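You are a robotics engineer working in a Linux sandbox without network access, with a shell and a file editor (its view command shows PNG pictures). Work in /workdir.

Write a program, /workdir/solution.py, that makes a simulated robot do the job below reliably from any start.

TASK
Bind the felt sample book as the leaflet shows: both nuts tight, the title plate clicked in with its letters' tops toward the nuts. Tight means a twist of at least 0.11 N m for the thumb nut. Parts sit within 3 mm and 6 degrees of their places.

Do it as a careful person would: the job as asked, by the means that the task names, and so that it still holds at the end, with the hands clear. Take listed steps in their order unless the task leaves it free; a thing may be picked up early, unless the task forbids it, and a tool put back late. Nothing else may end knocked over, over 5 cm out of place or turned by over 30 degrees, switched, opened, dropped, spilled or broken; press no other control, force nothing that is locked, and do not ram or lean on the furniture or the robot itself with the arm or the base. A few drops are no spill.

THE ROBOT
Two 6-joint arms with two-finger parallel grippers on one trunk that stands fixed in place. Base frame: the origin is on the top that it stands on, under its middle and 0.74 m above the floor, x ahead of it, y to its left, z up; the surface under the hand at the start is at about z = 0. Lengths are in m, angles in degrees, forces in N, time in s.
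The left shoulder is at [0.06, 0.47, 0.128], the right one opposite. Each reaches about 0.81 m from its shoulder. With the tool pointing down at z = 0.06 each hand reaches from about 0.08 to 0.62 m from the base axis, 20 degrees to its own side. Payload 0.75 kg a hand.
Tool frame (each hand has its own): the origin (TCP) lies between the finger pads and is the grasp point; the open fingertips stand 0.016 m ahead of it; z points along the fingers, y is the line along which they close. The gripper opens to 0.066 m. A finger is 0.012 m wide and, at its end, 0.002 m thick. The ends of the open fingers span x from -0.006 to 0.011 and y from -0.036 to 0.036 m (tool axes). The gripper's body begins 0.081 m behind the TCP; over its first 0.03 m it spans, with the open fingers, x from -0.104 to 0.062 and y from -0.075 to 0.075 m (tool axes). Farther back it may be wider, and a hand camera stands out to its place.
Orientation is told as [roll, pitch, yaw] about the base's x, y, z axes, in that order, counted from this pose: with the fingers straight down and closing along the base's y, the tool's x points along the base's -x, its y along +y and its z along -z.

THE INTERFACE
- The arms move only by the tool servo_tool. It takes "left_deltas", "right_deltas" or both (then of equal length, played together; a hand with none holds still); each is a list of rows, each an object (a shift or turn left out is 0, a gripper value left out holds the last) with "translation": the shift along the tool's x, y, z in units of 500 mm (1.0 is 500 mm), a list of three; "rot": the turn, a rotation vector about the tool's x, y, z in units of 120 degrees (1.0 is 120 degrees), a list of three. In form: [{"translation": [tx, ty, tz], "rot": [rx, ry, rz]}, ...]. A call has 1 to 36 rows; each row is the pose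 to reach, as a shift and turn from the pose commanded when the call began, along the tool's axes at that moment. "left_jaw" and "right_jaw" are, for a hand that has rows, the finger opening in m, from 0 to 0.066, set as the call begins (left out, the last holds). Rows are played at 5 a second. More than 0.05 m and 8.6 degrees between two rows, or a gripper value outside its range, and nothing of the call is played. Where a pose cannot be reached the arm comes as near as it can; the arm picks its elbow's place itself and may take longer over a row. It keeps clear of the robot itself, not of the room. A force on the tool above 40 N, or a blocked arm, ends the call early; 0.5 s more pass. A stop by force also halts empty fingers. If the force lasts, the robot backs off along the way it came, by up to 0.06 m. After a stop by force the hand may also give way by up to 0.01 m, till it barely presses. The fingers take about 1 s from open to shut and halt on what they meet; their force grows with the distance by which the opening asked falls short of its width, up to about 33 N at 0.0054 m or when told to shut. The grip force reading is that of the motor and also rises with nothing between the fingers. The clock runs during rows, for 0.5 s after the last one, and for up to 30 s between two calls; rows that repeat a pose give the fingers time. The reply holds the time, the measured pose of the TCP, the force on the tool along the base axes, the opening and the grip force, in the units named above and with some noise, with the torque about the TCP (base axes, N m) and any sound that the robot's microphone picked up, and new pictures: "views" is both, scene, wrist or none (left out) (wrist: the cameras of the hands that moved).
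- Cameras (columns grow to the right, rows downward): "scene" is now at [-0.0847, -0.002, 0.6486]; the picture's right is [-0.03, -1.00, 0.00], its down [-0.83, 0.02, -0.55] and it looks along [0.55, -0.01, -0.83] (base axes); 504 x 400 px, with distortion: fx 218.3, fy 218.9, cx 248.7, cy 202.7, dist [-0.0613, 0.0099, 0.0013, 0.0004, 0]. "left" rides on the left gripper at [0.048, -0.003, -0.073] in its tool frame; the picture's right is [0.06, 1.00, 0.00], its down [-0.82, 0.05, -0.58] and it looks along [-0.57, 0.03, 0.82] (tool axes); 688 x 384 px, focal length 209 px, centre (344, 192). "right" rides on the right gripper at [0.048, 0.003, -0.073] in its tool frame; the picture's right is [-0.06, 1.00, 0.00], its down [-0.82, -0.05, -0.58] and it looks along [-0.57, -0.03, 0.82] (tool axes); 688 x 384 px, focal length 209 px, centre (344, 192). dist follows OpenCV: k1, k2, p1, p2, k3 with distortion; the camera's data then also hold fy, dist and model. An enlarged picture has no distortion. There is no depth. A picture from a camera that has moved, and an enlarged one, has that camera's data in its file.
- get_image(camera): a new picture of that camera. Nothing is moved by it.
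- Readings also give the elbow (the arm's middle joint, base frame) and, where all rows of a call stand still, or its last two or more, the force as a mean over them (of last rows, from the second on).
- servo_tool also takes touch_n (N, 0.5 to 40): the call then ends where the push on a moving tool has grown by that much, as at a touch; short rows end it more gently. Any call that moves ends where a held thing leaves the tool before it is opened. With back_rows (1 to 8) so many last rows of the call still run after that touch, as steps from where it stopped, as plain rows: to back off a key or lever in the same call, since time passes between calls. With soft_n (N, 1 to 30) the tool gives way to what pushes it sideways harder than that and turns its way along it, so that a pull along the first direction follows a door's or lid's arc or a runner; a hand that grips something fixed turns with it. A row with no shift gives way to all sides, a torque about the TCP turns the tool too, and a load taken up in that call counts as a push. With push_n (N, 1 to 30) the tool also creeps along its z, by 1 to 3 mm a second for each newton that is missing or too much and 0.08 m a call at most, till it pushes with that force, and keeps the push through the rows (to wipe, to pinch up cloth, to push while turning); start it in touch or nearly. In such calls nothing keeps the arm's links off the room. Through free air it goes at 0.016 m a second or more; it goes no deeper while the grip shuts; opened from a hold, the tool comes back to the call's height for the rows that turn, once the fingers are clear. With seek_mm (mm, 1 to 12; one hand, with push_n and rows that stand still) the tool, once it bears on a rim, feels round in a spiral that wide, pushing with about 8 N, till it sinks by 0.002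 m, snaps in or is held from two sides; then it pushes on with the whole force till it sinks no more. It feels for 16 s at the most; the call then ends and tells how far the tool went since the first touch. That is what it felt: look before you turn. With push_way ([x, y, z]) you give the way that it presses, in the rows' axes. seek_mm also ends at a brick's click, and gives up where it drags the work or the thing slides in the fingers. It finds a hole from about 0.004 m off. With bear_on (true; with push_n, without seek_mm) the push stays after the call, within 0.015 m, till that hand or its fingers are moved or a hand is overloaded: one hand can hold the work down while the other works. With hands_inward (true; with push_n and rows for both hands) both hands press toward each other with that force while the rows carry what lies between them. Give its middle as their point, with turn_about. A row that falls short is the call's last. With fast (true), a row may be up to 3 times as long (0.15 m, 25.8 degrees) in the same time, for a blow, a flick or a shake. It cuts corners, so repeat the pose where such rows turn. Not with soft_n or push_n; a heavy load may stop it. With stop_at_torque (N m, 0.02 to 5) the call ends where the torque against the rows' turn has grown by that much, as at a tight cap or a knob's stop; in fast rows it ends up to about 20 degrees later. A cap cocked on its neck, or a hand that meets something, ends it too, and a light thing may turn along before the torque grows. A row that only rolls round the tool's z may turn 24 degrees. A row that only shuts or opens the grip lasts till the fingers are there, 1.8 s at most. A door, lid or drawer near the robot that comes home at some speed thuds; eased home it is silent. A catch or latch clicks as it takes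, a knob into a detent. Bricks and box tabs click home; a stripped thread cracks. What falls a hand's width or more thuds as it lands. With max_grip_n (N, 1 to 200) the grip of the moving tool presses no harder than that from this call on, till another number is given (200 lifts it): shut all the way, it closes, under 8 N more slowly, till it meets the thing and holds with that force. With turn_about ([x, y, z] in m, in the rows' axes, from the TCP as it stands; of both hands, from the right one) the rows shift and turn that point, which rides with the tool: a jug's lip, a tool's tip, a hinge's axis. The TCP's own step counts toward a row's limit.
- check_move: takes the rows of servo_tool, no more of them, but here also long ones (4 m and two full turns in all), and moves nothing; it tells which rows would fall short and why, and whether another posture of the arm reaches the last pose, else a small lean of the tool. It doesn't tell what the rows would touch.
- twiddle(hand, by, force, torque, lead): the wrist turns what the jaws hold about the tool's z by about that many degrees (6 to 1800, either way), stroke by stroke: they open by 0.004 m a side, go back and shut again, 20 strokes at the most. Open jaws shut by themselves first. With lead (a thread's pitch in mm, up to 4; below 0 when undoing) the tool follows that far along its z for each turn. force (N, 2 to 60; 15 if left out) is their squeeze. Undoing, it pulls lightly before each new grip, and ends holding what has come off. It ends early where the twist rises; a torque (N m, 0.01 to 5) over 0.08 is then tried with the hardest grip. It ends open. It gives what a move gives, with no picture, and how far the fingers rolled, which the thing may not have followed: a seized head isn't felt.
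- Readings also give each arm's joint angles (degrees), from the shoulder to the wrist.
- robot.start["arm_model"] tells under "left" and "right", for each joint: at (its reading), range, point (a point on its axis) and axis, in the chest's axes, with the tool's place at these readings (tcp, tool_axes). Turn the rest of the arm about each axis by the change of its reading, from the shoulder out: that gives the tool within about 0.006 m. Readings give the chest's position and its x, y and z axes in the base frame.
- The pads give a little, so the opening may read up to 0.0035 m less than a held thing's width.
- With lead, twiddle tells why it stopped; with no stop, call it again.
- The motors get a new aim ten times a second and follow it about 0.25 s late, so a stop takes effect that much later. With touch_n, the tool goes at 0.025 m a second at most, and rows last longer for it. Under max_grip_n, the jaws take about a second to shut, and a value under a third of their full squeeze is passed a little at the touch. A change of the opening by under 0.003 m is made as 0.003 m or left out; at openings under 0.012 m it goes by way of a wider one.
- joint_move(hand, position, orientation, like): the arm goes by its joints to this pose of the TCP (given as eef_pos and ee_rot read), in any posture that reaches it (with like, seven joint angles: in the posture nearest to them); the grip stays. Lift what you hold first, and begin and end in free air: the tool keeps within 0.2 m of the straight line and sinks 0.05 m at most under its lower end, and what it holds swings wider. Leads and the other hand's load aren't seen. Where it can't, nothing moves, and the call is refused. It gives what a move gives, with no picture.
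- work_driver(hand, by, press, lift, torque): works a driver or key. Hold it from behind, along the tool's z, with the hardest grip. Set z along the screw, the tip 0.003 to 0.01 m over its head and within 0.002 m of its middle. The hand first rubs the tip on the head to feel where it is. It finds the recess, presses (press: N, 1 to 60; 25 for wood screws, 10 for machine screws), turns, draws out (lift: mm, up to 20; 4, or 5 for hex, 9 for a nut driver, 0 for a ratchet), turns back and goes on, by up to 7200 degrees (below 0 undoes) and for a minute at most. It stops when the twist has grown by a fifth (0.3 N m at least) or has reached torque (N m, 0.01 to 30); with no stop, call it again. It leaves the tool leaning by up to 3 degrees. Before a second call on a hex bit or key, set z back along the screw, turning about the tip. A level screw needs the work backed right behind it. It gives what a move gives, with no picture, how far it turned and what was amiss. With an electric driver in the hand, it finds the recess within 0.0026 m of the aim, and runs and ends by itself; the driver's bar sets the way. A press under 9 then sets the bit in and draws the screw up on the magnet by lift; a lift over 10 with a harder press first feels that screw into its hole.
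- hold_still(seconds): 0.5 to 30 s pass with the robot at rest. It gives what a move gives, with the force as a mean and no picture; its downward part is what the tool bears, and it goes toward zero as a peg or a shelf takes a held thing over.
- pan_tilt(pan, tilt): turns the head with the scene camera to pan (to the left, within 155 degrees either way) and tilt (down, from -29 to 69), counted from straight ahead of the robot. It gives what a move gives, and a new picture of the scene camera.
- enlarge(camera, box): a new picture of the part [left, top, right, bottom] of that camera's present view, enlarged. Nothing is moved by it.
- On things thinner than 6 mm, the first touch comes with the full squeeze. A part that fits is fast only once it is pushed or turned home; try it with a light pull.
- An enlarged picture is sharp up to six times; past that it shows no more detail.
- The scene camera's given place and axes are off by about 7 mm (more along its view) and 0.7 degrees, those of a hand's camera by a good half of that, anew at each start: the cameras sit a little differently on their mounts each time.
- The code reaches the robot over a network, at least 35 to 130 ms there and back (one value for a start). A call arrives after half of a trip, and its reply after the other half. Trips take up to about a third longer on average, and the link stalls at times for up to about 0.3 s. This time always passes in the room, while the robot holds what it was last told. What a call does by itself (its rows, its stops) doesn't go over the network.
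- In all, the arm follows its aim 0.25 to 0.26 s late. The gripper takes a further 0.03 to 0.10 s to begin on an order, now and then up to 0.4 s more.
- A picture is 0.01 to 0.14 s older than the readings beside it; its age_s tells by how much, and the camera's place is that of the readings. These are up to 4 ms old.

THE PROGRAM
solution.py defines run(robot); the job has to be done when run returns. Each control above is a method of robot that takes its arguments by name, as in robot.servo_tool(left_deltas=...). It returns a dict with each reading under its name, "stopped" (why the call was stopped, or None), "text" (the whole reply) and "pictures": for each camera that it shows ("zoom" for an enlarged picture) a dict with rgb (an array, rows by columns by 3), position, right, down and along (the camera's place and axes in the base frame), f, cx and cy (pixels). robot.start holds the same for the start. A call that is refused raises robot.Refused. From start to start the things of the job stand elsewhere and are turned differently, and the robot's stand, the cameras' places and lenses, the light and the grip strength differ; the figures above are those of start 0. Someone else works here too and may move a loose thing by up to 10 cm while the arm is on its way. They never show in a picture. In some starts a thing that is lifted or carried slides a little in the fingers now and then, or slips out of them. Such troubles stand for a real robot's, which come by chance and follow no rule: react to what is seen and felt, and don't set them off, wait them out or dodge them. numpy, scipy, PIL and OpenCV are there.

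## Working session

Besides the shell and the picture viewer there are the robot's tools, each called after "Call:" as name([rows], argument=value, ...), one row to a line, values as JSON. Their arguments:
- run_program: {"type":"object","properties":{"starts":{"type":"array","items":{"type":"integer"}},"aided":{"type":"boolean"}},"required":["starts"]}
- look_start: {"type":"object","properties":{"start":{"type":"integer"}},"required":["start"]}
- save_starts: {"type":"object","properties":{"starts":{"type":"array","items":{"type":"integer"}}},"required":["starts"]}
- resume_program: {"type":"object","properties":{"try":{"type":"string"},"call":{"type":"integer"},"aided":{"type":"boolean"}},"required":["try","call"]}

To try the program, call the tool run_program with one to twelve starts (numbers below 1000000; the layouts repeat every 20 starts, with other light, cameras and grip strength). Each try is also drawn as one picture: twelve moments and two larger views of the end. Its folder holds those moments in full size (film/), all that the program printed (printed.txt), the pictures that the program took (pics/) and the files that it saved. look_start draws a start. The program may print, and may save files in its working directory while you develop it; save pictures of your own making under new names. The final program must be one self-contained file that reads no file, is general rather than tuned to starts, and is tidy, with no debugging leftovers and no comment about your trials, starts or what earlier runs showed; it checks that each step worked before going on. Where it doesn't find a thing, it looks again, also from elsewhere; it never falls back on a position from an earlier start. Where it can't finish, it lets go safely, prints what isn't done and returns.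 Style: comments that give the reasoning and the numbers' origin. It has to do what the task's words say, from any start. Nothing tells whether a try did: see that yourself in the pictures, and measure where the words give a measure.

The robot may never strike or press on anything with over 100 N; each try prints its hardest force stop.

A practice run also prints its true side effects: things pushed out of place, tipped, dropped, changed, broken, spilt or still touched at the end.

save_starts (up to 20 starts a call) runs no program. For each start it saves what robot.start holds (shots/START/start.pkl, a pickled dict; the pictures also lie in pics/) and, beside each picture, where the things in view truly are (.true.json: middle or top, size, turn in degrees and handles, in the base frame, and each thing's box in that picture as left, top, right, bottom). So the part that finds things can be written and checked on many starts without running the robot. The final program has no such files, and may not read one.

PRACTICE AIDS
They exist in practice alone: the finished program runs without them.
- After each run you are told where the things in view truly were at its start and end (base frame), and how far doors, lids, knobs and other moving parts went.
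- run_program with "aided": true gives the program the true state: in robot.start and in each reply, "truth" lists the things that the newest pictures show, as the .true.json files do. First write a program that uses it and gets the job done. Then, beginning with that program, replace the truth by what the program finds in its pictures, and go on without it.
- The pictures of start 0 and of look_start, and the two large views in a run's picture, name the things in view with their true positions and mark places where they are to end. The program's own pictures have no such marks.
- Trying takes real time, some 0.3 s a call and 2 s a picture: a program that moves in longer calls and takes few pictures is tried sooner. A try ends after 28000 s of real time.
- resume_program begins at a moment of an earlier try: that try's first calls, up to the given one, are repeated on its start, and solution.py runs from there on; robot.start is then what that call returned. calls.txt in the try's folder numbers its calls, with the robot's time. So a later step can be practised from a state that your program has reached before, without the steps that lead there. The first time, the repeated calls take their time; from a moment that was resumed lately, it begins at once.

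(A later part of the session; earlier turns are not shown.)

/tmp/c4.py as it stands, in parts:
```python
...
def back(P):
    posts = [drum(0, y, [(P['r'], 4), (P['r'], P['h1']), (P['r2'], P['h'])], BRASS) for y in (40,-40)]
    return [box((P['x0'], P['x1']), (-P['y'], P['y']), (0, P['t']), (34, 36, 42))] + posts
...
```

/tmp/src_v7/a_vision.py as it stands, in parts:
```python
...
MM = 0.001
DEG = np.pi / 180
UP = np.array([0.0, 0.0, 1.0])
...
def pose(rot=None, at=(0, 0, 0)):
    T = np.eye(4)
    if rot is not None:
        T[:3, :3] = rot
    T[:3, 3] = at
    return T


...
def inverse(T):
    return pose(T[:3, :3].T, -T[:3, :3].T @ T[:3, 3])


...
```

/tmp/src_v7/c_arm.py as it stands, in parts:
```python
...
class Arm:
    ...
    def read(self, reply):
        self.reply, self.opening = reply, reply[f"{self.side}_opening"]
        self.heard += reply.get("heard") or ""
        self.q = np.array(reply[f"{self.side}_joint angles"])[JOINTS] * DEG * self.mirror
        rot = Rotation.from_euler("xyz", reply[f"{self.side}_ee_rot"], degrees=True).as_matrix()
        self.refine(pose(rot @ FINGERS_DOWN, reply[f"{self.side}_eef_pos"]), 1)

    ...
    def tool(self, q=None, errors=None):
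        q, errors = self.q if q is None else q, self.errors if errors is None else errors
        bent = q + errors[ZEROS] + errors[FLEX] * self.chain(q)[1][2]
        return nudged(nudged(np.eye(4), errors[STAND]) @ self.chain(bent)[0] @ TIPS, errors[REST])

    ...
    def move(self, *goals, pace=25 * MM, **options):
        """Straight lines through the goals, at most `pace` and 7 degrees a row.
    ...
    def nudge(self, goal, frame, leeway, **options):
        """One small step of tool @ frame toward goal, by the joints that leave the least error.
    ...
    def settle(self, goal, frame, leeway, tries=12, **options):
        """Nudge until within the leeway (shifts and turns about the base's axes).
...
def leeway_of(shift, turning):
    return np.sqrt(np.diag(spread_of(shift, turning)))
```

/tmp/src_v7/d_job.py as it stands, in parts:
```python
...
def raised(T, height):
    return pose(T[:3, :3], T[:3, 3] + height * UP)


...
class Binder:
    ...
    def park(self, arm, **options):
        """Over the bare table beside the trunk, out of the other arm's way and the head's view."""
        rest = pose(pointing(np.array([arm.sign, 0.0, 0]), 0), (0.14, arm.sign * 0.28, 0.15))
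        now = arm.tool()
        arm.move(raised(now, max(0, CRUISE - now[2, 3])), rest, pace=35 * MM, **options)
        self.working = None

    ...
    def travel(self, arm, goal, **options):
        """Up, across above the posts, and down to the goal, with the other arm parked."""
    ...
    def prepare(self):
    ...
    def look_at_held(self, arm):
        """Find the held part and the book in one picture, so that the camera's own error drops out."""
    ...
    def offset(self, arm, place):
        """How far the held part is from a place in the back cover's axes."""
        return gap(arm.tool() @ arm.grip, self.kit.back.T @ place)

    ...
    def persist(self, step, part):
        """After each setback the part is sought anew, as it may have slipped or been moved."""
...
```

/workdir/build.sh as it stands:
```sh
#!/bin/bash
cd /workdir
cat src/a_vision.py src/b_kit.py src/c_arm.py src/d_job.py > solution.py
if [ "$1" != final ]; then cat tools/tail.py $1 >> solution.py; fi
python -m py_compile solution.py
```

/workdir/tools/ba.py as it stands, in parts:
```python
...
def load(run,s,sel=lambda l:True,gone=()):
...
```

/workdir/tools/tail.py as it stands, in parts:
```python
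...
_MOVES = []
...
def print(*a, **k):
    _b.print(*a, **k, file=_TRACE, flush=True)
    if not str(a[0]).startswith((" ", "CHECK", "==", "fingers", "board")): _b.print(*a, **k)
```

```bash
cd /workdir; cat >> tools/eng.py <<'EOF'
seen=[]
for pat in sys.argv[1:]:
  for d in sorted(glob.glob(f'/workdir/runs/{pat}*')):
    try:t=open(d+'/trace.txt').read()
    except: t=open(d+'/printed.txt').read()
    for part in t.split('\n== ')[1:]:
        name=part.split('\n')[0]; side=None; prev=None
        for l in part.split('\n'):
            m=re.match(r'  look \d+ call \d+ (\w+)',l)
            if m: side=m.group(1)
            v=lambda i=0:[float(x) for x in re.findall(r'\[(.*?)\]',l)[i].replace(',',' ').split()]
            if l.startswith('   engaged'): prev=v()
            if l.startswith('   seen'): seen.append((name,side,'seen',v())); seen.append((name,side,'corr',np.array(v())-prev))
            if l.startswith('  lies True'): seen.append((name,side,'lies',v()))
            if l.startswith('   aligned'): seen.append((name,side,'force',v(1)))
for what in('seen','corr','lies','force'):
 for kind in('leaf','spacer','cover','nut'):
  for side in('left','right'):
    R=np.array([r[3] for r in seen if kind in r[0] and r[1]==side and r[2]==what])
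    if len(R): print(what,kind,side,len(R),R.mean(0),R.std(0))
R=[r for r in rows if r['side']=='left' and r['en'] and ('leaf' in r['name'] or 'spacer' in r['name'])]
import collections
c=collections.defaultdict(list)
for r in R: c[r['run']].append(int(r['en'][0][2]<-2))
for k,v in c.items(): print(k,v)
al=np.array([r['al'] for r in R]); ok=np.array([r['en'][0][2]<-2 for r in R])
X=np.c_[np.ones(len(al)),al-al.mean(0)]; w=np.linalg.lstsq(X,ok,rcond=None)[0]; print(w, np.sqrt(np.diag(np.linalg.inv(X.T@X))*ok.var()))
EOF
python tools/eng.py 049 050 | tail -62
```

```text
leaf left 78 ok 0.72 first nudge 0.54 first attempt 0.8 mean ok [ 0.1   0.01  2.49  0.16  0.1  -0.01] bad [-0.07  0.14  2.66  0.11  0.13 -0.02]
     landing when ok [-0.13  0.28 -4.36  0.67  0.37 -0.04] [0.81 0.62 1.41 0.24 0.24 0.16]
leaf right 37 ok 1.0 first nudge 0.86 first attempt 1.0 mean ok [-0.   -0.05  2.62 -0.14  0.1  -0.03] bad 
     landing when ok [-0.15 -0.02 -4.75 -0.61  0.39  0.02] [0.46 0.6  1.46 0.24 0.25 0.15]
spacer left 73 ok 0.89 first nudge 0.77 first attempt 0.94 mean ok [ 0.09  0.02  2.61  0.11  0.07 -0.01] bad [ 0.05  0.12  2.64  0.02  0.13 -0.02]
     landing when ok [ 0.07  0.3  -3.85  0.56  0.35  0.02] [0.73 0.72 1.58 0.26 0.24 0.14]
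spacer right 38 ok 1.0 first nudge 0.97 first attempt 1.0 mean ok [-0.03 -0.05  2.66 -0.11  0.14 -0.03] bad 
     landing when ok [-0.19 -0.17 -4.94 -0.6   0.43  0.03] [0.63 0.49 1.59 0.23 0.3  0.12]
cover right 18 ok 1.0 first nudge 0.89 first attempt 1.0 mean ok [ 0.13  0.05  2.73 -0.2   0.02 -0.  ] bad 
     landing when ok [-0.26 -0.15 -4.78 -0.71  0.35  0.02] [0.37 0.43 1.64 0.19 0.28 0.13]
nut left 22 ok 0.77 first nudge 0.55 first attempt 0.94 mean ok [-0.02 -0.05  2.23  0.16 -0.08 -0.16] bad [ 0.03 -0.18  2.33  0.35 -0.71  4.79]
     landing when ok [-0.04  0.37 -3.45  0.7   0.16 -0.48] [0.66 0.83 0.61 0.29 0.26 3.53]
nut right 19 ok 1.0 first nudge 1.0 first attempt 1.0 mean ok [-0.12  0.03  2.61 -0.15  0.14  1.2 ] bad 
     landing when ok [-0.05 -0.07 -3.36 -0.61  0.36  1.73] [0.52 0.66 0.54 0.32 0.3  2.91]
seen leaf left 56 [-0.34 -0.04 -4.43  0.48  0.45  0.04] [0.6  0.57 1.46 0.27 0.25 0.17]
seen leaf right 37 [-0.18 -0.26 -4.62 -0.46  0.41 -0.  ] [0.49 0.57 1.6  0.78 0.28 0.25]
seen spacer left 65 [-0.06  0.13 -3.7   0.86  0.45 -0.02] [0.72 0.91 1.79 0.79 0.43 0.19]
seen spacer right 38 [-0.03 -0.4  -4.45 -1.12  0.37 -0.03] [0.55 0.68 1.55 1.07 0.38 0.19]
seen cover right 18 [-0.24 -0.22 -4.88 -0.62  0.48  0.02] [0.44 0.57 1.58 0.26 0.29 0.22]
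seen nut left 17 [-0.09  0.49 -2.93 -0.32 -0.39 -0.28] [0.45 0.77 0.76 0.78 0.62 3.51]
seen nut right 19 [-0.34 -0.28 -2.92  0.29 -0.24  1.67] [0.35 0.48 0.52 0.41 0.66 3.  ]
corr leaf left 56 [-0.23 -0.3   0.01 -0.17  0.05  0.08] [0.95 0.81 0.29 0.23 0.17 0.12]
corr leaf right 37 [-0.06 -0.22  0.03  0.14  0.04 -0.03] [0.37 0.42 0.31 0.73 0.16 0.24]
corr spacer left 65 [-0.16 -0.2   0.56  0.27  0.08 -0.04] [1.02 0.97 1.06 0.75 0.38 0.14]
corr spacer right 38 [ 0.11 -0.27  0.57 -0.52 -0.03 -0.06] [0.39 0.47 1.04 0.97 0.27 0.14]
corr cover right 18 [-0.1  -0.28 -0.1   0.04  0.17  0.  ] [0.29 0.37 0.25 0.09 0.18 0.15]
corr nut left 17 [-0.26  0.34  0.64 -0.9  -0.57 -0.1 ] [0.61 0.8  0.43 0.83 0.48 0.3 ]
corr nut right 19 [-0.29 -0.21  0.44  0.91 -0.6  -0.06] [0.43 0.54 0.33 0.33 0.53 0.24]
lies leaf left 53 [ 0.09 -0.02  0.28  0.03 -0.4   0.01] [0.33 0.27 0.25 0.06 0.29 0.16]
lies leaf right 37 [ 0.   -0.19  0.17 -0.16 -0.63  0.03] [0.22 0.29 0.26 0.08 0.27 0.16]
lies spacer left 47 [-0.14  0.05  0.21  0.02 -0.04  0.01] [0.37 0.14 0.2  0.03 0.05 0.16]
lies spacer right 33 [-0.15 -0.04  0.16 -0.03 -0.    0.02] [0.32 0.1  0.22 0.03 0.04 0.17]
lies cover left 1 [ 1.26 -0.54  0.5  -0.95 -0.44  0.14] [0. 0. 0. 0. 0. 0.]
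lies cover right 18 [ 0.15 -0.14 -0.67 -0.11 -1.26  0.09] [0.29 0.39 0.36 0.31 0.39 0.21]
lies nut left 16 [-0.08  0.11  0.4  -0.43 -0.3  -0.01] [0.18 0.13 0.67 0.27 0.35 0.02]
lies nut right 18 [-0.18 -0.06  1.15  0.27 -0.51 -0.  ] [0.17 0.19 0.75 0.46 0.36 0.02]
force leaf left 78 [ 0.97 -1.73 -0.46] [1.52 2.86 0.88]
force leaf right 37 [ 0.47  0.91 -0.69] [1.7  2.54 0.82]
force spacer left 73 [ 0.54 -0.9  -0.57] [1.76 3.05 0.94]
force spacer right 38 [ 0.39  0.32 -0.66] [1.84 2.78 0.75]
force cover right 18 [ 1.59  2.69 -0.42] [0.88 1.62 0.69]
force nut left 22 [ 1.09 -1.4  -1.35] [1.77 2.93 1.33]
force nut right 19 [-0.14 -0.19 -0.9 ] [1.76 2.89 0.99]
049_start104 [1, 1, 0, 0, 0, 1, 1, 0]
049_start105 [1, 1, 1, 1, 1, 1, 1]
049_start106 [1, 0, 1, 1, 1, 1, 1, 1, 1, 0]
049_start107 [0, 1, 1, 1, 1, 1, 1]
049_start108 [1, 1, 1, 1, 1, 1]
049_start109 [0, 1, 1, 0, 0, 1]
049_start110 [0, 1, 1, 1, 0, 1, 0, 1]
049_start111 [0, 1, 1, 1, 1, 1, 1, 1]
049_start112 [1, 1, 1, 1, 0, 0]
049_start119 [1, 0, 1, 1, 0, 1, 1, 0, 1]
050_start121 [0, 1, 1, 0, 1, 1, 1, 1, 0]
050_start123 [0, 1, 1, 0, 1, 1]
050_start130 [1, 1, 1, 1, 1, 1]
050_start133 [0, 0, 0, 0, 0, 0, 0, 0, 0, 0, 1, 1, 0, 0, 1]
050_start136 [1, 1, 1, 1, 1, 1]
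050_start140 [1, 1, 1, 1, 1, 1]
050_start146 [0, 0, 1, 1, 1, 1, 0, 1]
050_start152 [0, 1, 0, 0, 1, 0, 0, 1, 0, 0, 0, 0, 0, 0, 0, 0, 0, 1, 1, 1]
[ 0.65  0.11 -0.37 -0.    0.61 -0.11  0.12] [0.04 0.14 0.15 0.06 0.26 0.25 0.31]
```

```bash
cd /workdir; cat > /tmp/mv.py <<'EOF'
import pickle,glob,numpy as np
np.set_printoptions(suppress=True,precision=2,linewidth=200)
D=np.pi/180
for d in sorted(glob.glob('/workdir/runs/050*')):
    L=pickle.load(open(d+'/log.pkl','rb'))
    for side in('left','right'):
        M=[m for m in L['moves'] if m[0]==side and not m[5] and len(m[2])==1]
        step=np.array([m[2][-1]-m[1] for m in M])/D; err=np.array([m[3]-m[2][-1] for m in M])/D
        mv=np.abs(step)>0.08
        print(d[-8:],side[0],len(M),'rms moved',np.array([np.sqrt(np.mean(err[mv[:,j],j]**2)) for j in range(6)]),'idle',np.array([np.sqrt(np.mean(err[step[:,j]==0,j]**2)) for j in range(6)]),'trim',(M[-1][4]/D).ravel())
EOF
python /tmp/mv.py; for r in 049 050; do for d in runs/${r}*; do echo $d; sed -n '/^== title plate/,$p' $d/trace.txt | grep "look\|aligned\|engaged\|seen\|snap\|click" | awk '/look/{s=$5;next}{print s,$0}' | cut -c1-100; done; done
```

```text
start121 l 73 rms moved [0.14 0.18 0.26 0.14 0.2  0.17] idle [0.04 0.02 0.07 0.07 0.15 0.1 ] trim [-0.03  0.16  0.04 -0.05  0.23  0.12 -0.06 -0.15  0.15  0.09  0.29 -0.  ]
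start121 r 92 rms moved [0.06 0.13 0.2  0.15 0.2  0.18] idle [0.05 0.02 0.08 0.1  0.17 0.11] trim [-0.03  0.09 -0.2  -0.16  0.35 -0.16 -0.2  -0.15  0.49  0.25 -0.04  0.07]
start123 l 72 rms moved [0.16 0.17 0.22 0.14 0.22 0.21] idle [0.02 0.02 0.08 0.08 0.12 0.09] trim [-0.09  0.27 -0.2  -0.16  0.29 -0.01 -0.17 -0.15  0.16  0.1   0.1  -0.17]
start123 r 51 rms moved [0.1  0.17 0.24 0.11 0.26 0.2 ] idle [0.04 0.03 0.1  0.09 0.17 0.2 ] trim [-0.01 -0.06  0.32 -0.14 -0.16 -0.14 -0.2   0.08 -0.2   0.32  0.05  0.23]
start130 l 104 rms moved [0.11 0.19 0.26 0.19 0.19 0.23] idle [0.03 0.03 0.11 0.11 0.21 0.19] trim [-0.2   0.31 -0.2   0.2   0.4  -0.17  0.22 -0.09  0.31  0.02 -0.2   0.3 ]
start130 r 51 rms moved [0.09 0.22 0.24 0.18 0.18 0.2 ] idle [0.02 0.02 0.17 0.09 0.17 0.09] trim [-0.03  0.01 -0.04  0.04  0.23  0.04 -0.05 -0.14 -0.09  0.18 -0.02  0.13]
start133 l 114 rms moved [0.16 0.2  0.24 0.62 0.21 0.47] idle [0.02 0.02 0.05 0.08 0.13 0.16] trim [-0.08 -0.15 -0.2   0.25 -0.15  0.05 -0.02  0.94  0.09  0.03  0.21 -0.06]
start133 r 56 rms moved [0.2  0.23 0.2  0.21 0.19 0.21] idle [0.04 0.03 0.08 0.1  0.12 0.16] trim [-0.12  0.38 -0.2   0.03  0.21  0.08 -0.01 -0.15  0.25  0.32 -0.1   0.18]
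start136 l 78 rms moved [0.1  0.13 0.24 0.12 0.18 0.18] idle [0.03 0.02 0.06 0.08 0.13 0.14] trim [-0.01  0.12 -0.11 -0.1   0.06  0.1  -0.17 -0.07  0.04  0.2   0.05 -0.15]
start136 r 52 rms moved [0.14 0.13 0.21 0.14 0.19 0.19] idle [0.03 0.03 0.11 0.09 0.16 0.14] trim [-0.02 -0.03  0.09 -0.16  0.23 -0.04 -0.13 -0.07 -0.12  0.12  0.22  0.02]
start140 l 93 rms moved [0.08 0.13 0.24 0.14 0.2  0.16] idle [0.01 0.02 0.07 0.04 0.11 0.05] trim [-0.09  0.3   0.06  0.03 -0.08 -0.03  0.15 -0.15 -0.14  0.05  0.4   0.27]
start140 r 49 rms moved [0.08 0.2  0.35 0.25 0.25 0.21] idle [0.04 0.03 0.11 0.1  0.21 0.16] trim [ 0.09 -0.15 -0.2  -0.16  0.35 -0.17 -0.2   0.9   0.52  0.32 -0.2   0.34]
start146 l 98 rms moved [0.11 0.25 0.35 0.14 0.28 0.18] idle [0.03 0.02 0.25 0.07 0.27 0.12] trim [-0.1   0.21 -0.01 -0.04 -0.11 -0.05  0.11  0.04 -0.02  0.08 -0.04  0.09]
start146 r 71 rms moved [0.09 0.15 0.35 0.15 0.23 0.2 ] idle [0.04 0.02 0.1  0.09 0.16 0.11] trim [ 0.3   0.09 -0.14 -0.16  0.23 -0.17 -0.2  -0.14  0.1   0.29 -0.2   0.34]
start152 l 157 rms moved [0.12 0.19 0.17 0.16 0.23 0.17] idle [0.03 0.02 0.13 0.1  0.15 0.09] trim [-0.06 -0.08 -0.2   0.05  0.05 -0.06  0.25 -0.15 -0.11 -0.   -0.16  0.19]
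start152 r 50 rms moved [0.23 0.18 0.31 0.17 0.25 0.21] idle [0.04 0.03 0.14 0.17 0.14 0.21] trim [ 0.17 -0.15  0.59 -0.16 -0.03 -0.17 -0.2   0.23 -0.2   0.32  0.4   0.33]
runs/049_start104
left    aligned [-0.23 -0.12  2.64  0.19  0.35  0.07] [0.4, -0.4, -0.5]
left    engaged [-0.17 -0.73 -0.36  0.24  0.4   0.07] [0.3, 0.3, -0.9]
left    seen [-0.13 -1.56 -0.38 -0.69  0.59 -0.3 ] [0.3, 0.3, -0.9]
left   press 14 [ 0.57 -0.12 -0.58 -1.31 -0.86  0.06] [0.5, -0.6, 22.1] snap
runs/049_start105
right    aligned [ 0.05 -0.4   3.49  0.13 -0.07 -0.  ] [-0.2, 0.3, -1.3]
right    engaged [ 1.55  0.25  1.59  0.04 -0.29 -0.14] [-2.0, -3.2, -1.8]
right    engaged [ 0.69  0.98 -0.68 -0.14  0.08 -0.01] [-0.7, -1.2, -1.8]
right    seen [ 1.03 -0.37  0.74 -1.11  0.03  0.16] [-0.7, -1.2, -1.8]
right   press 14 [ 0.41  1.68 -1.45  0.01  0.12  0.01] [0.5, 1.6, 21.1] snap
runs/049_start106
runs/049_start107
right    aligned [-0.21  0.24  2.41 -0.07  0.3   0.12] [-1.5, -1.6, -1.5]
right    engaged [ 0.24  0.17 -1.73 -0.41  0.4  -0.08] [0.6, 1.8, -1.5]
right    seen [ 1.01 -0.06 -0.23 -3.08  0.46  0.31] [0.6, 1.8, -1.5]
right title plate: it does not click
right    aligned [ 0.15 -0.28  2.96 -0.39  0.21 -0.01] [-0.2, 0.3, -1.6]
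right    engaged [-0.04 -0.7  -0.8  -0.79  0.41  0.11] [3.6, 6.5, 0.2]
right    seen [ 0.08 -0.85 -0.65 -1.29  0.38  0.07] [3.6, 6.5, 0.2]
right title plate: it does not click
right    aligned [ 0.44  0.18  2.08 -0.23  0.51 -0.47] [1.3, 0.9, -0.6]
right    engaged [ 0.16  0.89 -1.52 -0.4   0.56 -0.06] [1.2, 1.2, 2.6]
right    seen [ 0.09  0.45 -1.11  0.15  0.16 -0.04] [1.2, 1.2, 2.6]
right   press 14 [ 0.4   0.58 -2.01 -0.18 -0.07  0.09] [-0.8, -0.7, 24.0] snap
runs/049_start108
right    aligned [-0.02  0.43  3.47 -0.03  0.15 -0.13] [1.3, 1.7, -0.3]
right    engaged [-0.29  0.21 -1.13 -0.33  0.43 -0.05] [-0.2, 0.9, -1.3]
right    seen [ 0.01  0.59 -0.86 -0.43  0.47 -0.34] [-0.2, 0.9, -1.3]
right   press 14 [ 0.05  1.56 -2.47 -0.02  0.06  0.11] [0.1, 2.3, 22.1] snap
runs/049_start109
right    aligned [ 0.41  0.37  2.33  0.22 -0.2  -0.01] [-0.6, 1.6, -1.5]
right    engaged [-0.03 -0.61  0.74 -0.15 -0.05  0.07] [-1.3, -2.3, -1.2]
right    seen [-0.18 -0.66  0.63  0.05  0.37  0.47] [-1.3, -2.3, -1.2]
right   press 14 [ 0.81  2.49 -0.9   1.19 -0.53  0.22] [1.7, 5.3, 17.5] snap
runs/049_start110
runs/049_start111
left    aligned [ 1.65  0.69  3.59  0.01 -0.1  -0.01] [0.4, -0.1, -0.3]
left    engaged [ 1.39  0.63  0.92  0.13 -0.   -0.34] [-0.8, 0.6, -1.6]
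left    seen [ 0.44 -0.07  1.89  0.31 -0.42 -0.29] [-0.8, 0.6, -1.6]
left   press 14 [ 0.8   1.2  -0.43 -0.16 -0.66 -0.6 ] [1.5, -5.8, 22.0] snap
runs/049_start112
runs/049_start119
right    aligned [-0.19 -0.19  3.14  0.03 -0.07  0.33] [-0.9, 0.2, -0.9]
right    engaged [-0.73  1.14 -0.5  -0.19 -0.02  0.3 ] [-2.5, -2.6, -1.6]
right    seen [ 0.15 -0.53 -0.06  0.53 -0.29  0.  ] [-2.5, -2.6, -1.6]
right   press 14 [-0.47 -0.43 -1.66 -0.02 -0.12  0.23] [1.2, 2.8, 22.0] snap
runs/050_start121
right    aligned [-0.07 -0.15  1.54 -0.11  0.    0.2 ] [-1.3, 0.5, -0.9]
right    engaged [-0.07 -0.05  1.74 -0.09 -0.01  0.2 ] [-0.7, 0.6, -2.0]
right    engaged [-0.47 -0.29 -0.24 -0.28  0.24  0.17] [-1.4, -1.8, -0.9]
right    seen [-0.45 -0.91  0.04 -0.21  0.39  0.31] [-1.4, -1.8, -0.9]
right   press 14 [-0.07  0.07 -1.32 -0.07 -0.03  0.06] [1.3, 4.2, 25.3] snap
runs/050_start123
right    aligned [-0.33 -0.36  2.14 -0.26  0.02  0.19] [1.5, 2.2, 0.1]
right    engaged [-0.49 -0.4  -0.86 -0.49  0.3  -0.16] [-0.2, -0.5, -0.5]
right    seen [ 0.43 -0.14 -0.44 -1.06  0.27 -0.52] [-0.2, -0.5, -0.5]
right   press 14 [-0.64  0.64 -0.82  0.43 -0.23  0.03] [1.9, 4.5, 24.3] snap
runs/050_start130
left    aligned [ 0.04  0.07  3.38  0.    0.1  -0.1 ] [0.7, 0.2, -0.2]
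left    engaged [-0.46  0.78  0.36  0.31  0.42  0.05] [0.5, -1.0, -1.3]
left    seen [-0.67  1.5   0.56  2.02  0.29  0.1 ] [0.5, -1.0, -1.3]
left title plate: it does not click
left    aligned [-0.39  0.05  3.02  0.15  0.25 -0.15] [1.8, -2.3, 0.0]
left    engaged [ 0.04 -0.13 -0.5   0.41  0.39 -0.15] [-2.7, 3.7, -1.5]
left    seen [-0.45  0.56 -1.12  0.96  0.52 -0.05] [-2.7, 3.7, -1.5]
left   press 18 [ 0.91 -3.51 -0.12 -0.69 -0.2  -0.29] [-1.0, -0.2, 24.2] snap
runs/050_start133
right    aligned [-0.24 -0.44  1.95 -0.32  0.24 -0.28] [0.7, 0.0, -2.2]
right    engaged [ 0.12  0.31 -0.86 -0.27  0.24  0.14] [-0.8, -0.9, -0.8]
right    seen [ 1.15 -0.72  0.19 -0.85  1.22  1.24] [-0.8, -0.9, -0.8]
right   press 14 [ 0.02  0.8  -0.98 -0.05 -0.01  0.02] [-0.4, -1.4, 23.9] snap
runs/050_start136
right    aligned [ 0.18 -0.34  2.35 -0.3   0.02 -0.16] [0.5, 0.5, 0.3]
right    engaged [-0.18 -0.25 -0.41 -0.54  0.18 -0.08] [2.3, 2.1, -0.4]
right    seen [ 0.31 -0.63 -0.09  0.51 -0.02 -0.13] [2.3, 2.1, -0.4]
right   press 14 [ 0.27  0.67 -2.29 -0.13 -0.92  0.35] [3.0, 3.6, 21.4] snap
runs/050_start140
right    aligned [ 0.26 -0.05  3.63  0.17 -0.18  0.14] [-0.8, -0.1, -1.2]
right    engaged [-0.58  0.06 -0.64 -0.31 -0.18  0.04] [0.1, 0.1, -3.2]
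right    seen [-0.47 -0.82 -0.07  1.39 -0.32 -0.28] [0.1, 0.1, -3.2]
right   press 14 [-0.56  0.8  -1.53 -0.01 -0.46  0.17] [-1.7, -2.6, 21.1] snap
runs/050_start146
right    aligned [-0.02  0.07  2.63 -0.5  -0.15  0.17] [2.5, 3.4, 1.4]
right    engaged [-0.07 -0.6   1.46 -0.55  0.1   0.17] [-0.6, -1.8, -1.1]
right    engaged [ 0.35 -0.01  0.64 -0.52  0.11 -0.44] [-0.9, -1.5, -0.6]
right    seen [ 0.59  0.33  1.1  -0.94  0.52 -0.47] [-0.9, -1.5, -0.6]
right   press 14 [ 0.2   0.7  -1.26  0.4  -0.49 -0.  ] [1.4, 1.9, 22.9] snap
runs/050_start152
right    aligned [ 0.03 -0.16  2.15 -0.52  0.18 -0.18] [0.4, 2.8, -0.7]
right    engaged [ 0.52 -1.43 -0.06 -0.72  0.16 -0.22] [-0.9, -1.4, -1.5]
right    seen [ 0.93 -2.78  1.38 -2.83  0.4  -0.21] [-0.9, -1.4, -1.5]
right   press 18 [ 0.96  1.37 -0.78  0.5  -0.67  0.01] [2.0, 3.5, 29.4] snap
```

```bash
cd /workdir; cat > tools/capture.py <<'EOF'
_engage = Binder.engage
_R = np.random.default_rng(int(_time.time() * 1e3) % 100000)
def _trial_engage(self, arm, entry, beside, aligned, **k):
    def over(height, aside=0):
        return self.kit.back.T @ pose(at=height * UP + aside) @ entry
    self.travel(arm, over(0.015, beside) @ inverse(arm.grip))
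    for _ in range(4):
        a = np.r_[_R.uniform(-1.1, 1.1, 2), 0] * MM
        arm.move(over(0.007, beside) @ inverse(arm.grip), pace=8 * MM)
        self.look_at_held(arm)
        arm.move(over(0.004, a) @ inverse(arm.grip), pace=8 * MM)
        arm.settle(over(0.0025, a), arm.grip, aligned * [1.5, 1.5, 1, 1, 1, 1], tries=25)
        o0, q0 = self.offset(arm, entry) / leeway_of(1, 1), arm.q
        a = np.r_[o0[:2], 0] * MM
        arm.nudge(over(-0.005, a), arm.grip, aligned * [0.9, 0.9, 1.7, 2.5, 2, 0.9], touching=True)
        o1 = self.offset(arm, entry) / leeway_of(1, 1)
        print("   trial", arm.side, o0, o1, (arm.q - q0) / DEG, (_MOVES[-1][2][-1] - q0) / DEG)
        arm.nudge(over(0.005, a), arm.grip, aligned * [0.9, 0.9, 1.7, 2.5, 2, 0.9], touching=True)
        arm.move(raised(arm.tool(), 0.004), touching=True)
    return _engage(self, arm, entry, beside, aligned, **k)
Binder.engage = _trial_engage
def _run(robot):
    b = Binder(robot); b.prepare()
    for p in b.kit.pages:
        print("==", p.name); b.persist(b.add_page, p)
    b.park(b.working)
EOF
./build.sh tools/capture.py
```

```text
(no output)
```

Call:
run_program(starts=[133,152,121,146,123,136,140,130], aided=true)

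```text
start 133: the program ran to its end; ended at 1609 s after 1276 calls; force stops 0; side effects: none; picture: runs/051_start133/film.png
truly, at the start (base frame, m): green sample leaf middle [0.275, 0.164, 0.022], turned -90.0 degrees; spacer strip middle [0.275, 0.325, 0.022], turned -90.0 degrees; blue sample leaf middle [0.455, -0.186, 0.022], turned -90.0 degrees; spacer strip middle [0.365, 0.325, 0.022], turned -90.0 degrees; red sample leaf middle [0.455, 0.164, 0.022], turned -90.0 degrees; spacer strip middle [0.455, 0.325, 0.022], turned -90.0 degrees; yellow sample leaf middle [0.275, -0.186, 0.022], turned -90.0 degrees; spacer strip middle [0.275, -0.345, 0.022], turned -90.0 degrees; pink sample leaf middle [0.365, 0.164, 0.022], turned -90.0 degrees; spacer strip middle [0.365, -0.345, 0.022], turned -90.0 degrees; front cover middle [0.365, -0.181, 0.023], turned -90.0 degrees; thumb nut middle [0.478, 0.058, 0.019], turned -97.0 degrees; thumb nut middle [0.361, -0.031, 0.019], turned -80.0 degrees; title plate middle [0.465, -0.01, 0.023], turned -90.0 degrees; back cover middle [0.305, -0.01, 0.033], turned -90.0 degrees; sample book kit board middle [0.365, -0.01, 0.01], turned -90.0 degrees
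truly, at the end (base frame, m): green sample leaf middle [0.305, -0.014, 0.019], turned -90.0 degrees; blue sample leaf middle [0.306, -0.014, 0.024], turned -90.0 degrees; red sample leaf middle [0.304, -0.014, 0.029], turned -90.0 degrees; yellow sample leaf middle [0.305, -0.014, 0.034], turned -90.0 degrees; spacer strip middle [0.322, -0.012, 0.035], turned -90.0 degrees; pink sample leaf middle [0.304, -0.014, 0.038], turned -90.0 degrees; spacer strip middle [0.322, -0.012, 0.04], turned -90.0 degrees; front cover middle [0.305, -0.007, 0.043], turned -90.0 degrees; thumb nut middle [0.419, 0.065, 0.019], turned -97.0 degrees; thumb nut middle [0.361, -0.032, 0.019], turned -80.0 degrees; title plate middle [0.465, -0.011, 0.023], turned -90.0 degrees; back cover middle [0.305, -0.012, 0.033], turned -90.0 degrees; sample book kit board middle [0.365, -0.011, 0.01], turned -90.0 degrees
green leaf: it does not go on
red leaf: it catches on the posts
pink leaf: stopped in row 13 (left hand): the held thing left the tool; the commanded pose is now the measured one
real 1131 cpu 83

start 152: the program ran to its end; ended at 1090 s after 885 calls; force stops 0; side effects: none; picture: runs/051_start152/film.png
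truly, at the start (base frame, m): green sample leaf middle [0.275, 0.164, 0.022], turned -90.0 degrees; spacer strip middle [0.275, 0.325, 0.022], turned -90.0 degrees; blue sample leaf middle [0.455, -0.186, 0.022], turned -90.0 degrees; spacer strip middle [0.365, 0.325, 0.022], turned -90.0 degrees; red sample leaf middle [0.455, 0.164, 0.022], turned -90.0 degrees; spacer strip middle [0.455, 0.325, 0.022], turned -90.0 degrees; yellow sample leaf middle [0.275, -0.186, 0.022], turned -90.0 degrees; spacer strip middle [0.275, -0.345, 0.022], turned -90.0 degrees; pink sample leaf middle [0.365, 0.164, 0.022], turned -90.0 degrees; spacer strip middle [0.365, -0.345, 0.022], turned -90.0 degrees; front cover middle [0.365, -0.181, 0.023], turned -90.0 degrees; thumb nut middle [0.477, -0.079, 0.019], turned 68.0 degrees; thumb nut middle [0.437, 0.047, 0.019], turned 71.0 degrees; title plate middle [0.465, -0.01, 0.023], turned -90.0 degrees; back cover middle [0.305, -0.01, 0.033], turned -90.0 degrees; sample book kit board middle [0.365, -0.01, 0.01], turned -90.0 degrees
truly, at the end (base frame, m): green sample leaf middle [0.305, -0.013, 0.019], turned -90.0 degrees; spacer strip middle [0.323, -0.012, 0.02], turned -90.0 degrees; blue sample leaf middle [0.305, -0.013, 0.024], turned -90.0 degrees; red sample leaf middle [0.305, -0.013, 0.029], turned -90.0 degrees; yellow sample leaf middle [0.306, -0.013, 0.034], turned -90.0 degrees; spacer strip middle [0.322, -0.012, 0.035], turned -90.0 degrees; pink sample leaf middle [0.305, -0.013, 0.038], turned -90.0 degrees; spacer strip middle [0.324, -0.011, 0.04], turned -90.0 degrees; front cover middle [0.305, -0.007, 0.043], turned -90.0 degrees; thumb nut middle [0.477, -0.079, 0.019], turned 68.0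 degrees; thumb nut middle [0.437, 0.047, 0.019], turned 71.0 degrees; title plate middle [0.465, -0.01, 0.023], turned -90.0 degrees; back cover middle [0.305, -0.011, 0.033], turned -90.0 degrees; sample book kit board middle [0.365, -0.01, 0.01], turned -90.0 degrees
real 824 cpu 50

start 121: the program ran to its end; ended at 1189 s after 906 calls; force stops 0; side effects: none; picture: runs/051_start121/film.png
truly, at the start (base frame, m): green sample leaf middle [0.275, 0.164, 0.022], turned -90.0 degrees; spacer strip middle [0.275, 0.325, 0.022], turned -90.0 degrees; blue sample leaf middle [0.455, -0.186, 0.022], turned -90.0 degrees; spacer strip middle [0.365, 0.325, 0.022], turned -90.0 degrees; red sample leaf middle [0.455, 0.164, 0.022], turned -90.0 degrees; spacer strip middle [0.455, 0.325, 0.022], turned -90.0 degrees; yellow sample leaf middle [0.275, -0.186, 0.022], turned -90.0 degrees; spacer strip middle [0.275, -0.345, 0.022], turned -90.0 degrees; pink sample leaf middle [0.365, 0.164, 0.022], turned -90.0 degrees; spacer strip middle [0.365, -0.345, 0.022], turned -90.0 degrees; front cover middle [0.365, -0.181, 0.023], turned -90.0 degrees; thumb nut middle [0.47, 0.05, 0.019], turned 125.0 degrees; thumb nut middle [0.456, -0.071, 0.019], turned 67.0 degrees; title plate middle [0.465, -0.01, 0.023], turned -90.0 degrees; back cover middle [0.305, -0.01, 0.033], turned -90.0 degrees; sample book kit board middle [0.365, -0.01, 0.01], turned -90.0 degrees
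truly, at the end (base frame, m): green sample leaf middle [0.305, -0.013, 0.019], turned -90.0 degrees; blue sample leaf middle [0.305, -0.012, 0.024], turned -90.0 degrees; red sample leaf middle [0.305, -0.013, 0.029], turned -90.0 degrees; spacer strip middle [0.323, -0.012, 0.03], turned -90.0 degrees; yellow sample leaf middle [0.304, -0.013, 0.034], turned -90.0 degrees; spacer strip middle [0.322, -0.012, 0.035], turned -90.0 degrees; pink sample leaf middle [0.304, -0.013, 0.038], turned -90.0 degrees; spacer strip middle [0.322, -0.012, 0.04], turned -90.0 degrees; front cover middle [0.304, -0.008, 0.043], turned -90.0 degrees; thumb nut middle [0.47, 0.05, 0.019], turned 125.0 degrees; thumb nut middle [0.456, -0.071, 0.019], turned 67.0 degrees; title plate middle [0.465, -0.01, 0.023], turned -90.0 degrees; back cover middle [0.304, -0.011, 0.033], turned -90.0 degrees; sample book kit board middle [0.365, -0.01, 0.01], turned -90.0 degrees
green leaf: stopped in row 5 (left hand): the held thing left the tool; the commanded pose is now the measured one
real 837 cpu 56

start 146: the program ran to its end; ended at 932 s after 742 calls; force stops 0; side effects: none; picture: runs/051_start146/film.png
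truly, at the start (base frame, m): green sample leaf middle [0.275, 0.114, 0.022], turned -90.0 degrees; spacer strip middle [0.275, 0.275, 0.022], turned -90.0 degrees; blue sample leaf middle [0.455, -0.236, 0.022], turned -90.0 degrees; spacer strip middle [0.365, 0.275, 0.022], turned -90.0 degrees; red sample leaf middle [0.455, 0.114, 0.022], turned -90.0 degrees; spacer strip middle [0.455, 0.275, 0.022], turned -90.0 degrees; yellow sample leaf middle [0.275, -0.236, 0.022], turned -90.0 degrees; spacer strip middle [0.275, -0.395, 0.022], turned -90.0 degrees; pink sample leaf middle [0.365, 0.114, 0.022], turned -90.0 degrees; spacer strip middle [0.365, -0.395, 0.022], turned -90.0 degrees; front cover middle [0.365, -0.231, 0.023], turned -90.0 degrees; thumb nut middle [0.423, -0.029, 0.019], turned -172.0 degrees; thumb nut middle [0.387, -0.145, 0.019], turned 150.0 degrees; title plate middle [0.465, -0.06, 0.023], turned -90.0 degrees; back cover middle [0.305, -0.06, 0.033], turned -90.0 degrees; sample book kit board middle [0.365, -0.06, 0.01], turned -90.0 degrees
truly, at the end (base frame, m): green sample leaf middle [0.304, -0.061, 0.019], turned -90.0 degrees; blue sample leaf middle [0.304, -0.062, 0.024], turned -90.0 degrees; spacer strip middle [0.323, -0.06, 0.025], turned -90.0 degrees; red sample leaf middle [0.304, -0.061, 0.029], turned -90.0 degrees; spacer strip middle [0.322, -0.061, 0.03], turned -90.0 degrees; yellow sample leaf middle [0.304, -0.062, 0.034], turned -90.0 degrees; spacer strip middle [0.322, -0.06, 0.035], turned -90.0 degrees; pink sample leaf middle [0.304, -0.061, 0.038], turned -90.0 degrees; spacer strip middle [0.323, -0.06, 0.04], turned -90.0 degrees; front cover middle [0.304, -0.056, 0.043], turned -90.0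 degrees; thumb nut middle [0.423, -0.029, 0.019], turned -172.0 degrees; thumb nut middle [0.387, -0.145, 0.019], turned 150.0 degrees; title plate middle [0.465, -0.06, 0.023], turned -90.0 degrees; back cover middle [0.304, -0.06, 0.033], turned -90.0 degrees; sample book kit board middle [0.365, -0.06, 0.01], turned -90.0 degrees
real 619 cpu 46

start 123: the program ran to its end; ended at 1024 s after 793 calls; force stops 0; side effects: none; picture: runs/051_start123/film.png
truly, at the start (base frame, m): green sample leaf middle [0.275, 0.164, 0.022], turned -90.0 degrees; spacer strip middle [0.275, 0.325, 0.022], turned -90.0 degrees; blue sample leaf middle [0.455, -0.186, 0.022], turned -90.0 degrees; spacer strip middle [0.365, 0.325, 0.022], turned -90.0 degrees; red sample leaf middle [0.455, 0.164, 0.022], turned -90.0 degrees; spacer strip middle [0.455, 0.325, 0.022], turned -90.0 degrees; yellow sample leaf middle [0.275, -0.186, 0.022], turned -90.0 degrees; spacer strip middle [0.275, -0.345, 0.022], turned -90.0 degrees; pink sample leaf middle [0.365, 0.164, 0.022], turned -90.0 degrees; spacer strip middle [0.365, -0.345, 0.022], turned -90.0 degrees; front cover middle [0.365, -0.181, 0.023], turned -90.0 degrees; thumb nut middle [0.49, 0.051, 0.019], turned 110.0 degrees; thumb nut middle [0.377, -0.03, 0.019], turned -80.0 degrees; title plate middle [0.465, -0.01, 0.023], turned -90.0 degrees; back cover middle [0.305, -0.01, 0.033], turned -90.0 degrees; sample book kit board middle [0.365, -0.01, 0.01], turned -90.0 degrees
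truly, at the end (base frame, m): green sample leaf middle [0.305, -0.013, 0.019], turned -90.0 degrees; spacer strip middle [0.323, -0.011, 0.02], turned -90.0 degrees; blue sample leaf middle [0.305, -0.013, 0.024], turned -90.0 degrees; red sample leaf middle [0.306, -0.013, 0.029], turned -90.0 degrees; spacer strip middle [0.324, -0.011, 0.03], turned -90.0 degrees; yellow sample leaf middle [0.306, -0.012, 0.034], turned -90.0 degrees; spacer strip middle [0.322, -0.011, 0.035], turned -90.0 degrees; pink sample leaf middle [0.305, -0.013, 0.038], turned -90.0 degrees; spacer strip middle [0.323, -0.011, 0.04], turned -90.0 degrees; front cover middle [0.306, -0.006, 0.043], turned -90.0 degrees; thumb nut middle [0.49, 0.051, 0.019], turned 110.0 degrees; thumb nut middle [0.377, -0.03, 0.019], turned -80.0 degrees; title plate middle [0.465, -0.01, 0.023], turned -90.0 degrees; back cover middle [0.305, -0.011, 0.033], turned -90.0 degrees; sample book kit board middle [0.365, -0.01, 0.01], turned -90.0 degrees
real 760 cpu 51

start 136: the program ran to its end; ended at 1151 s after 888 calls; force stops 0; side effects: none; picture: runs/051_start136/film.png
truly, at the start (base frame, m): green sample leaf middle [0.275, 0.164, 0.022], turned -90.0 degrees; spacer strip middle [0.275, 0.325, 0.022], turned -90.0 degrees; blue sample leaf middle [0.455, -0.186, 0.022], turned -90.0 degrees; spacer strip middle [0.365, 0.325, 0.022], turned -90.0 degrees; red sample leaf middle [0.455, 0.164, 0.022], turned -90.0 degrees; spacer strip middle [0.455, 0.325, 0.022], turned -90.0 degrees; yellow sample leaf middle [0.275, -0.186, 0.022], turned -90.0 degrees; spacer strip middle [0.275, -0.345, 0.022], turned -90.0 degrees; pink sample leaf middle [0.365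, 0.164, 0.022], turned -90.0 degrees; spacer strip middle [0.365, -0.345, 0.022], turned -90.0 degrees; front cover middle [0.365, -0.181, 0.023], turned -90.0 degrees; thumb nut middle [0.367, -0.071, 0.019], turned -84.0 degrees; thumb nut middle [0.428, 0.046, 0.019], turned 131.0 degrees; title plate middle [0.465, -0.01, 0.023], turned -90.0 degrees; back cover middle [0.305, -0.01, 0.033], turned -90.0 degrees; sample book kit board middle [0.365, -0.01, 0.01], turned -90.0 degrees
truly, at the end (base frame, m): green sample leaf middle [0.304, -0.012, 0.019], turned -90.0 degrees; blue sample leaf middle [0.305, -0.011, 0.024], turned -90.0 degrees; spacer strip middle [0.323, -0.01, 0.025], turned -90.0 degrees; red sample leaf middle [0.304, -0.011, 0.029], turned -90.0 degrees; yellow sample leaf middle [0.305, -0.011, 0.034], turned -90.0 degrees; spacer strip middle [0.322, -0.011, 0.035], turned -90.0 degrees; pink sample leaf middle [0.304, -0.012, 0.038], turned -90.0 degrees; spacer strip middle [0.322, -0.011, 0.04], turned -90.0 degrees; front cover middle [0.305, -0.006, 0.043], turned -90.0 degrees; thumb nut middle [0.367, -0.071, 0.019], turned -84.0 degrees; thumb nut middle [0.428, 0.046, 0.019], turned 131.0 degrees; title plate middle [0.465, -0.01, 0.023], turned -90.0 degrees; back cover middle [0.305, -0.01, 0.033], turned -90.0 degrees; sample book kit board middle [0.365, -0.01, 0.01], turned -90.0 degrees
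yellow leaf: it does not go on
real 869 cpu 60

start 140: the program ran to its end; ended at 1116 s after 867 calls; force stops 0; side effects: none; picture: runs/051_start140/film.png
truly, at the start (base frame, m): green sample leaf middle [0.275, 0.164, 0.022], turned -90.0 degrees; spacer strip middle [0.275, 0.325, 0.022], turned -90.0 degrees; blue sample leaf middle [0.455, -0.186, 0.022], turned -90.0 degrees; spacer strip middle [0.365, 0.325, 0.022], turned -90.0 degrees; red sample leaf middle [0.455, 0.164, 0.022], turned -90.0 degrees; spacer strip middle [0.455, 0.325, 0.022], turned -90.0 degrees; yellow sample leaf middle [0.275, -0.186, 0.022], turned -90.0 degrees; spacer strip middle [0.275, -0.345, 0.022], turned -90.0 degrees; pink sample leaf middle [0.365, 0.164, 0.022], turned -90.0 degrees; spacer strip middle [0.365, -0.345, 0.022], turned -90.0 degrees; front cover middle [0.365, -0.181, 0.023], turned -90.0 degrees; thumb nut middle [0.43, 0.059, 0.019], turned 75.0 degrees; thumb nut middle [0.388, 0.02, 0.019], turned -176.0 degrees; title plate middle [0.465, -0.01, 0.023], turned -90.0 degrees; back cover middle [0.305, -0.01, 0.033], turned -90.0 degrees; sample book kit board middle [0.365, -0.01, 0.01], turned -90.0 degrees
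truly, at the end (base frame, m): green sample leaf middle [0.305, -0.013, 0.019], turned -90.0 degrees; spacer strip middle [0.323, -0.011, 0.02], turned -90.0 degrees; blue sample leaf middle [0.304, -0.012, 0.024], turned -90.0 degrees; spacer strip middle [0.322, -0.01, 0.025], turned -90.0 degrees; red sample leaf middle [0.304, -0.012, 0.029], turned -90.0 degrees; spacer strip middle [0.322, -0.01, 0.03], turned -90.0 degrees; yellow sample leaf middle [0.304, -0.012, 0.034], turned -90.0 degrees; spacer strip middle [0.323, -0.011, 0.035], turned -90.0 degrees; pink sample leaf middle [0.303, -0.012, 0.038], turned -90.0 degrees; spacer strip middle [0.322, -0.011, 0.04], turned -90.0 degrees; front cover middle [0.305, -0.007, 0.043], turned -90.0 degrees; thumb nut middle [0.43, 0.059, 0.019], turned 75.0 degrees; thumb nut middle [0.388, 0.02, 0.019], turned -176.0 degrees; title plate middle [0.465, -0.01, 0.023], turned -90.0 degrees; back cover middle [0.304, -0.011, 0.033], turned -90.0 degrees; sample book kit board middle [0.365, -0.01, 0.01], turned -90.0 degrees
red leaf: it does not go on
real 744 cpu 59

start 130: the program ran to its end; ended at 989 s after 778 calls; force stops 0; side effects: none; picture: runs/051_start130/film.png
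truly, at the start (base frame, m): green sample leaf middle [0.275, 0.214, 0.022], turned -90.0 degrees; spacer strip middle [0.275, 0.375, 0.022], turned -90.0 degrees; blue sample leaf middle [0.455, -0.136, 0.022], turned -90.0 degrees; spacer strip middle [0.365, 0.375, 0.022], turned -90.0 degrees; red sample leaf middle [0.455, 0.214, 0.022], turned -90.0 degrees; spacer strip middle [0.455, 0.375, 0.022], turned -90.0 degrees; yellow sample leaf middle [0.275, -0.136, 0.022], turned -90.0 degrees; spacer strip middle [0.275, -0.295, 0.022], turned -90.0 degrees; pink sample leaf middle [0.365, 0.214, 0.022], turned -90.0 degrees; spacer strip middle [0.365, -0.295, 0.022], turned -90.0 degrees; front cover middle [0.365, -0.131, 0.023], turned -90.0 degrees; thumb nut middle [0.524, -0.004, 0.011], turned 2.0 degrees; thumb nut middle [0.397, 0.106, 0.019], turned 6.0 degrees; title plate middle [0.465, 0.04, 0.023], turned -90.0 degrees; back cover middle [0.305, 0.04, 0.033], turned -90.0 degrees; sample book kit board middle [0.365, 0.04, 0.01], turned -90.0 degrees
truly, at the end (base frame, m): green sample leaf middle [0.304, 0.039, 0.019], turned -90.0 degrees; spacer strip middle [0.322, 0.041, 0.02], turned -90.0 degrees; blue sample leaf middle [0.304, 0.039, 0.024], turned -90.0 degrees; spacer strip middle [0.322, 0.041, 0.025], turned -90.0 degrees; red sample leaf middle [0.304, 0.039, 0.029], turned -90.0 degrees; spacer strip middle [0.322, 0.041, 0.03], turned -90.0 degrees; yellow sample leaf middle [0.304, 0.038, 0.034], turned -90.0 degrees; spacer strip middle [0.322, 0.04, 0.035], turned -90.0 degrees; pink sample leaf middle [0.304, 0.039, 0.038], turned -90.0 degrees; spacer strip middle [0.323, 0.04, 0.04], turned -90.0 degrees; front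 cover middle [0.305, 0.045, 0.043], turned -90.0 degrees; thumb nut middle [0.524, -0.004, 0.011], turned 2.0 degrees; thumb nut middle [0.397, 0.106, 0.019], turned 6.0 degrees; title plate middle [0.465, 0.04, 0.023], turned -90.0 degrees; back cover middle [0.304, 0.04, 0.033], turned -90.0 degrees; sample book kit board middle [0.365, 0.04, 0.01], turned -90.0 degrees
real 692 cpu 49
```

```bash
cd /workdir; ./build.sh; cat > tools/cap.py <<'EOF'
import re,glob,sys,numpy as np,cv2
from scipy.optimize import minimize
from scipy.special import expit
np.set_printoptions(suppress=True,precision=2,linewidth=200)
R=[]
for d in sorted(glob.glob(f'/workdir/runs/{sys.argv[1]}*')):
    t=open(d+'/trace.txt').read()
    for part in t.split('\n== ')[1:]:
        name=part.split('\n')[0]
        for l in part.split('\n'):
            if l.startswith('   trial'):
                v=[np.array(x.split(),float) for x in re.findall(r'\[(.*?)\]',l)]
                R.append((d[-3:],name,l.split()[1],*v))
im=np.full((700,1400,3),255,'u1')
for k,(side,kind) in enumerate([(s,n) for n in(('leaf','cover'),('spacer',)) for s in('left','right')]):
    S=[r for r in R if r[2]==side and any(n in r[1] for n in kind)]
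    o=np.array([r[3] for r in S]); z=np.array([r[4][2] for r in S]); ok=z<-1.6
    def nll(p):
        dd=np.hypot((o[:,0]-p[0]),(o[:,1]-p[1])); pr=0.02+0.96*expit((p[2]-dd)/abs(p[3]))
        return -np.sum(np.where(ok,np.log(pr),np.log(1-pr)))
    m=minimize(nll,[0,0,1,0.3]); print(side,kind,len(S),ok.mean().round(2),'centre,radius,soft',m.x,np.sqrt(np.diag(m.hess_inv)))
    print('    z when not ok',np.sort(z[~ok]))
    c=np.array([175+350*k,175])
    cv2.line(im,(c[0]-160,c[1]),(c[0]+160,c[1]),(200,200,200));cv2.line(im,(c[0],c[1]-160),(c[0],c[1]+160),(200,200,200));cv2.circle(im,tuple(map(int,c)),100,(200,200,200))
    cv2.putText(im,side+' '+kind[0],(c[0]-160,20),0,0.6,(0,0,0))
    for p,g in zip(o,ok): cv2.circle(im,(int(c[0]+p[0]*100),int(c[1]-p[1]*100)),4,(0,160,0) if g else (0,0,255),-1)
    dq=np.array([r[6] for r in S]); print('    joints used',(np.abs(dq)>0.01).mean(0),'mean step',dq.mean(0))
cv2.imwrite('/tmp/m.png',im[:350])
import collections
c=collections.defaultdict(list)
for r in R: c[r[0],r[2]].append(r[4][2]<-1.6)
print({k:round(np.mean(v),2) for k,v in c.items()})
EOF
python tools/cap.py 051
```

```text
left ('leaf', 'cover') 108 0.56 centre,radius,soft [-0.62  0.65  1.5   0.61] [0.28 0.3  0.28 0.19]
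    z when not ok [-1.56 -1.52 -1.37 -1.25 -1.17 -1.04 -0.91 -0.83 -0.82 -0.72 -0.71 -0.58 -0.47 -0.33 -0.27 -0.16  0.    0.01  0.02  0.12  0.12  0.12  0.16  0.17  0.21  0.21  0.24  0.26  0.29  0.33  0.34  0.35  0.42
  0.45  0.48  0.49  0.53  0.55  0.64  0.65  0.71  0.72  0.78  0.87  0.98  1.04  1.12]
    joints used [0.   1.   0.   0.   1.   0.16] mean step [ 0.    0.82  0.    0.   -0.27 -0.03]
right ('leaf', 'cover') 104 0.89 centre,radius,soft [-390.61  -26.1   393.34   -0.61] [3614.99  237.7  3622.73    0.23]
    z when not ok [-1.55 -0.65 -0.65 -0.58 -0.56 -0.56 -0.47 -0.03  0.33  0.42  0.43]
    joints used [0.   1.   0.   0.   1.   0.17] mean step [ 0.    0.84  0.    0.   -0.28  0.02]
left ('spacer',) 96 0.6 centre,radius,soft [-0.82  0.65  1.7   0.44] [0.33 0.23 0.3  0.12]
    z when not ok [-1.56 -1.52 -1.36 -1.36 -1.29 -1.25 -1.19 -1.18 -1.06 -1.   -1.   -0.69 -0.6  -0.54 -0.47 -0.33 -0.32 -0.31 -0.25 -0.24 -0.18 -0.17 -0.15 -0.15 -0.11 -0.09 -0.02  0.05  0.05  0.11  0.13  0.32  0.36
  0.37  0.53  0.6   0.77  3.37]
    joints used [0.   1.   0.   0.   0.98 0.18] mean step [ 0.    0.8   0.    0.   -0.26 -0.03]
right ('spacer',) 64 0.92 centre,radius,soft [-513.92 -912.83 1049.17   -0.36] [ 6861.2  12180.55 13980.43     0.24]
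    z when not ok [-1.46 -0.99 -0.74  1.22  1.54]
    joints used [0.   1.   0.   0.   1.   0.17] mean step [ 0.    0.85  0.    0.   -0.28  0.01]
{('121', 'left'): np.float64(0.42), ('121', 'right'): np.float64(1.0), ('123', 'left'): np.float64(0.67), ('123', 'right'): np.float64(0.9), ('130', 'left'): np.float64(0.96), ('130', 'right'): np.float64(0.9), ('133', 'left'): np.float64(0.38), ('133', 'right'): np.float64(0.9), ('136', 'left'): np.float64(0.5), ('136', 'right'): np.float64(0.79), ('140', 'left'): np.float64(0.68), ('140', 'right'): np.float64(1.0), ('146', 'left'): np.float64(0.62), ('146', 'right'): np.float64(0.95), ('152', 'left'): np.float64(0.5), ('152', 'right'): np.float64(0.8)}
```

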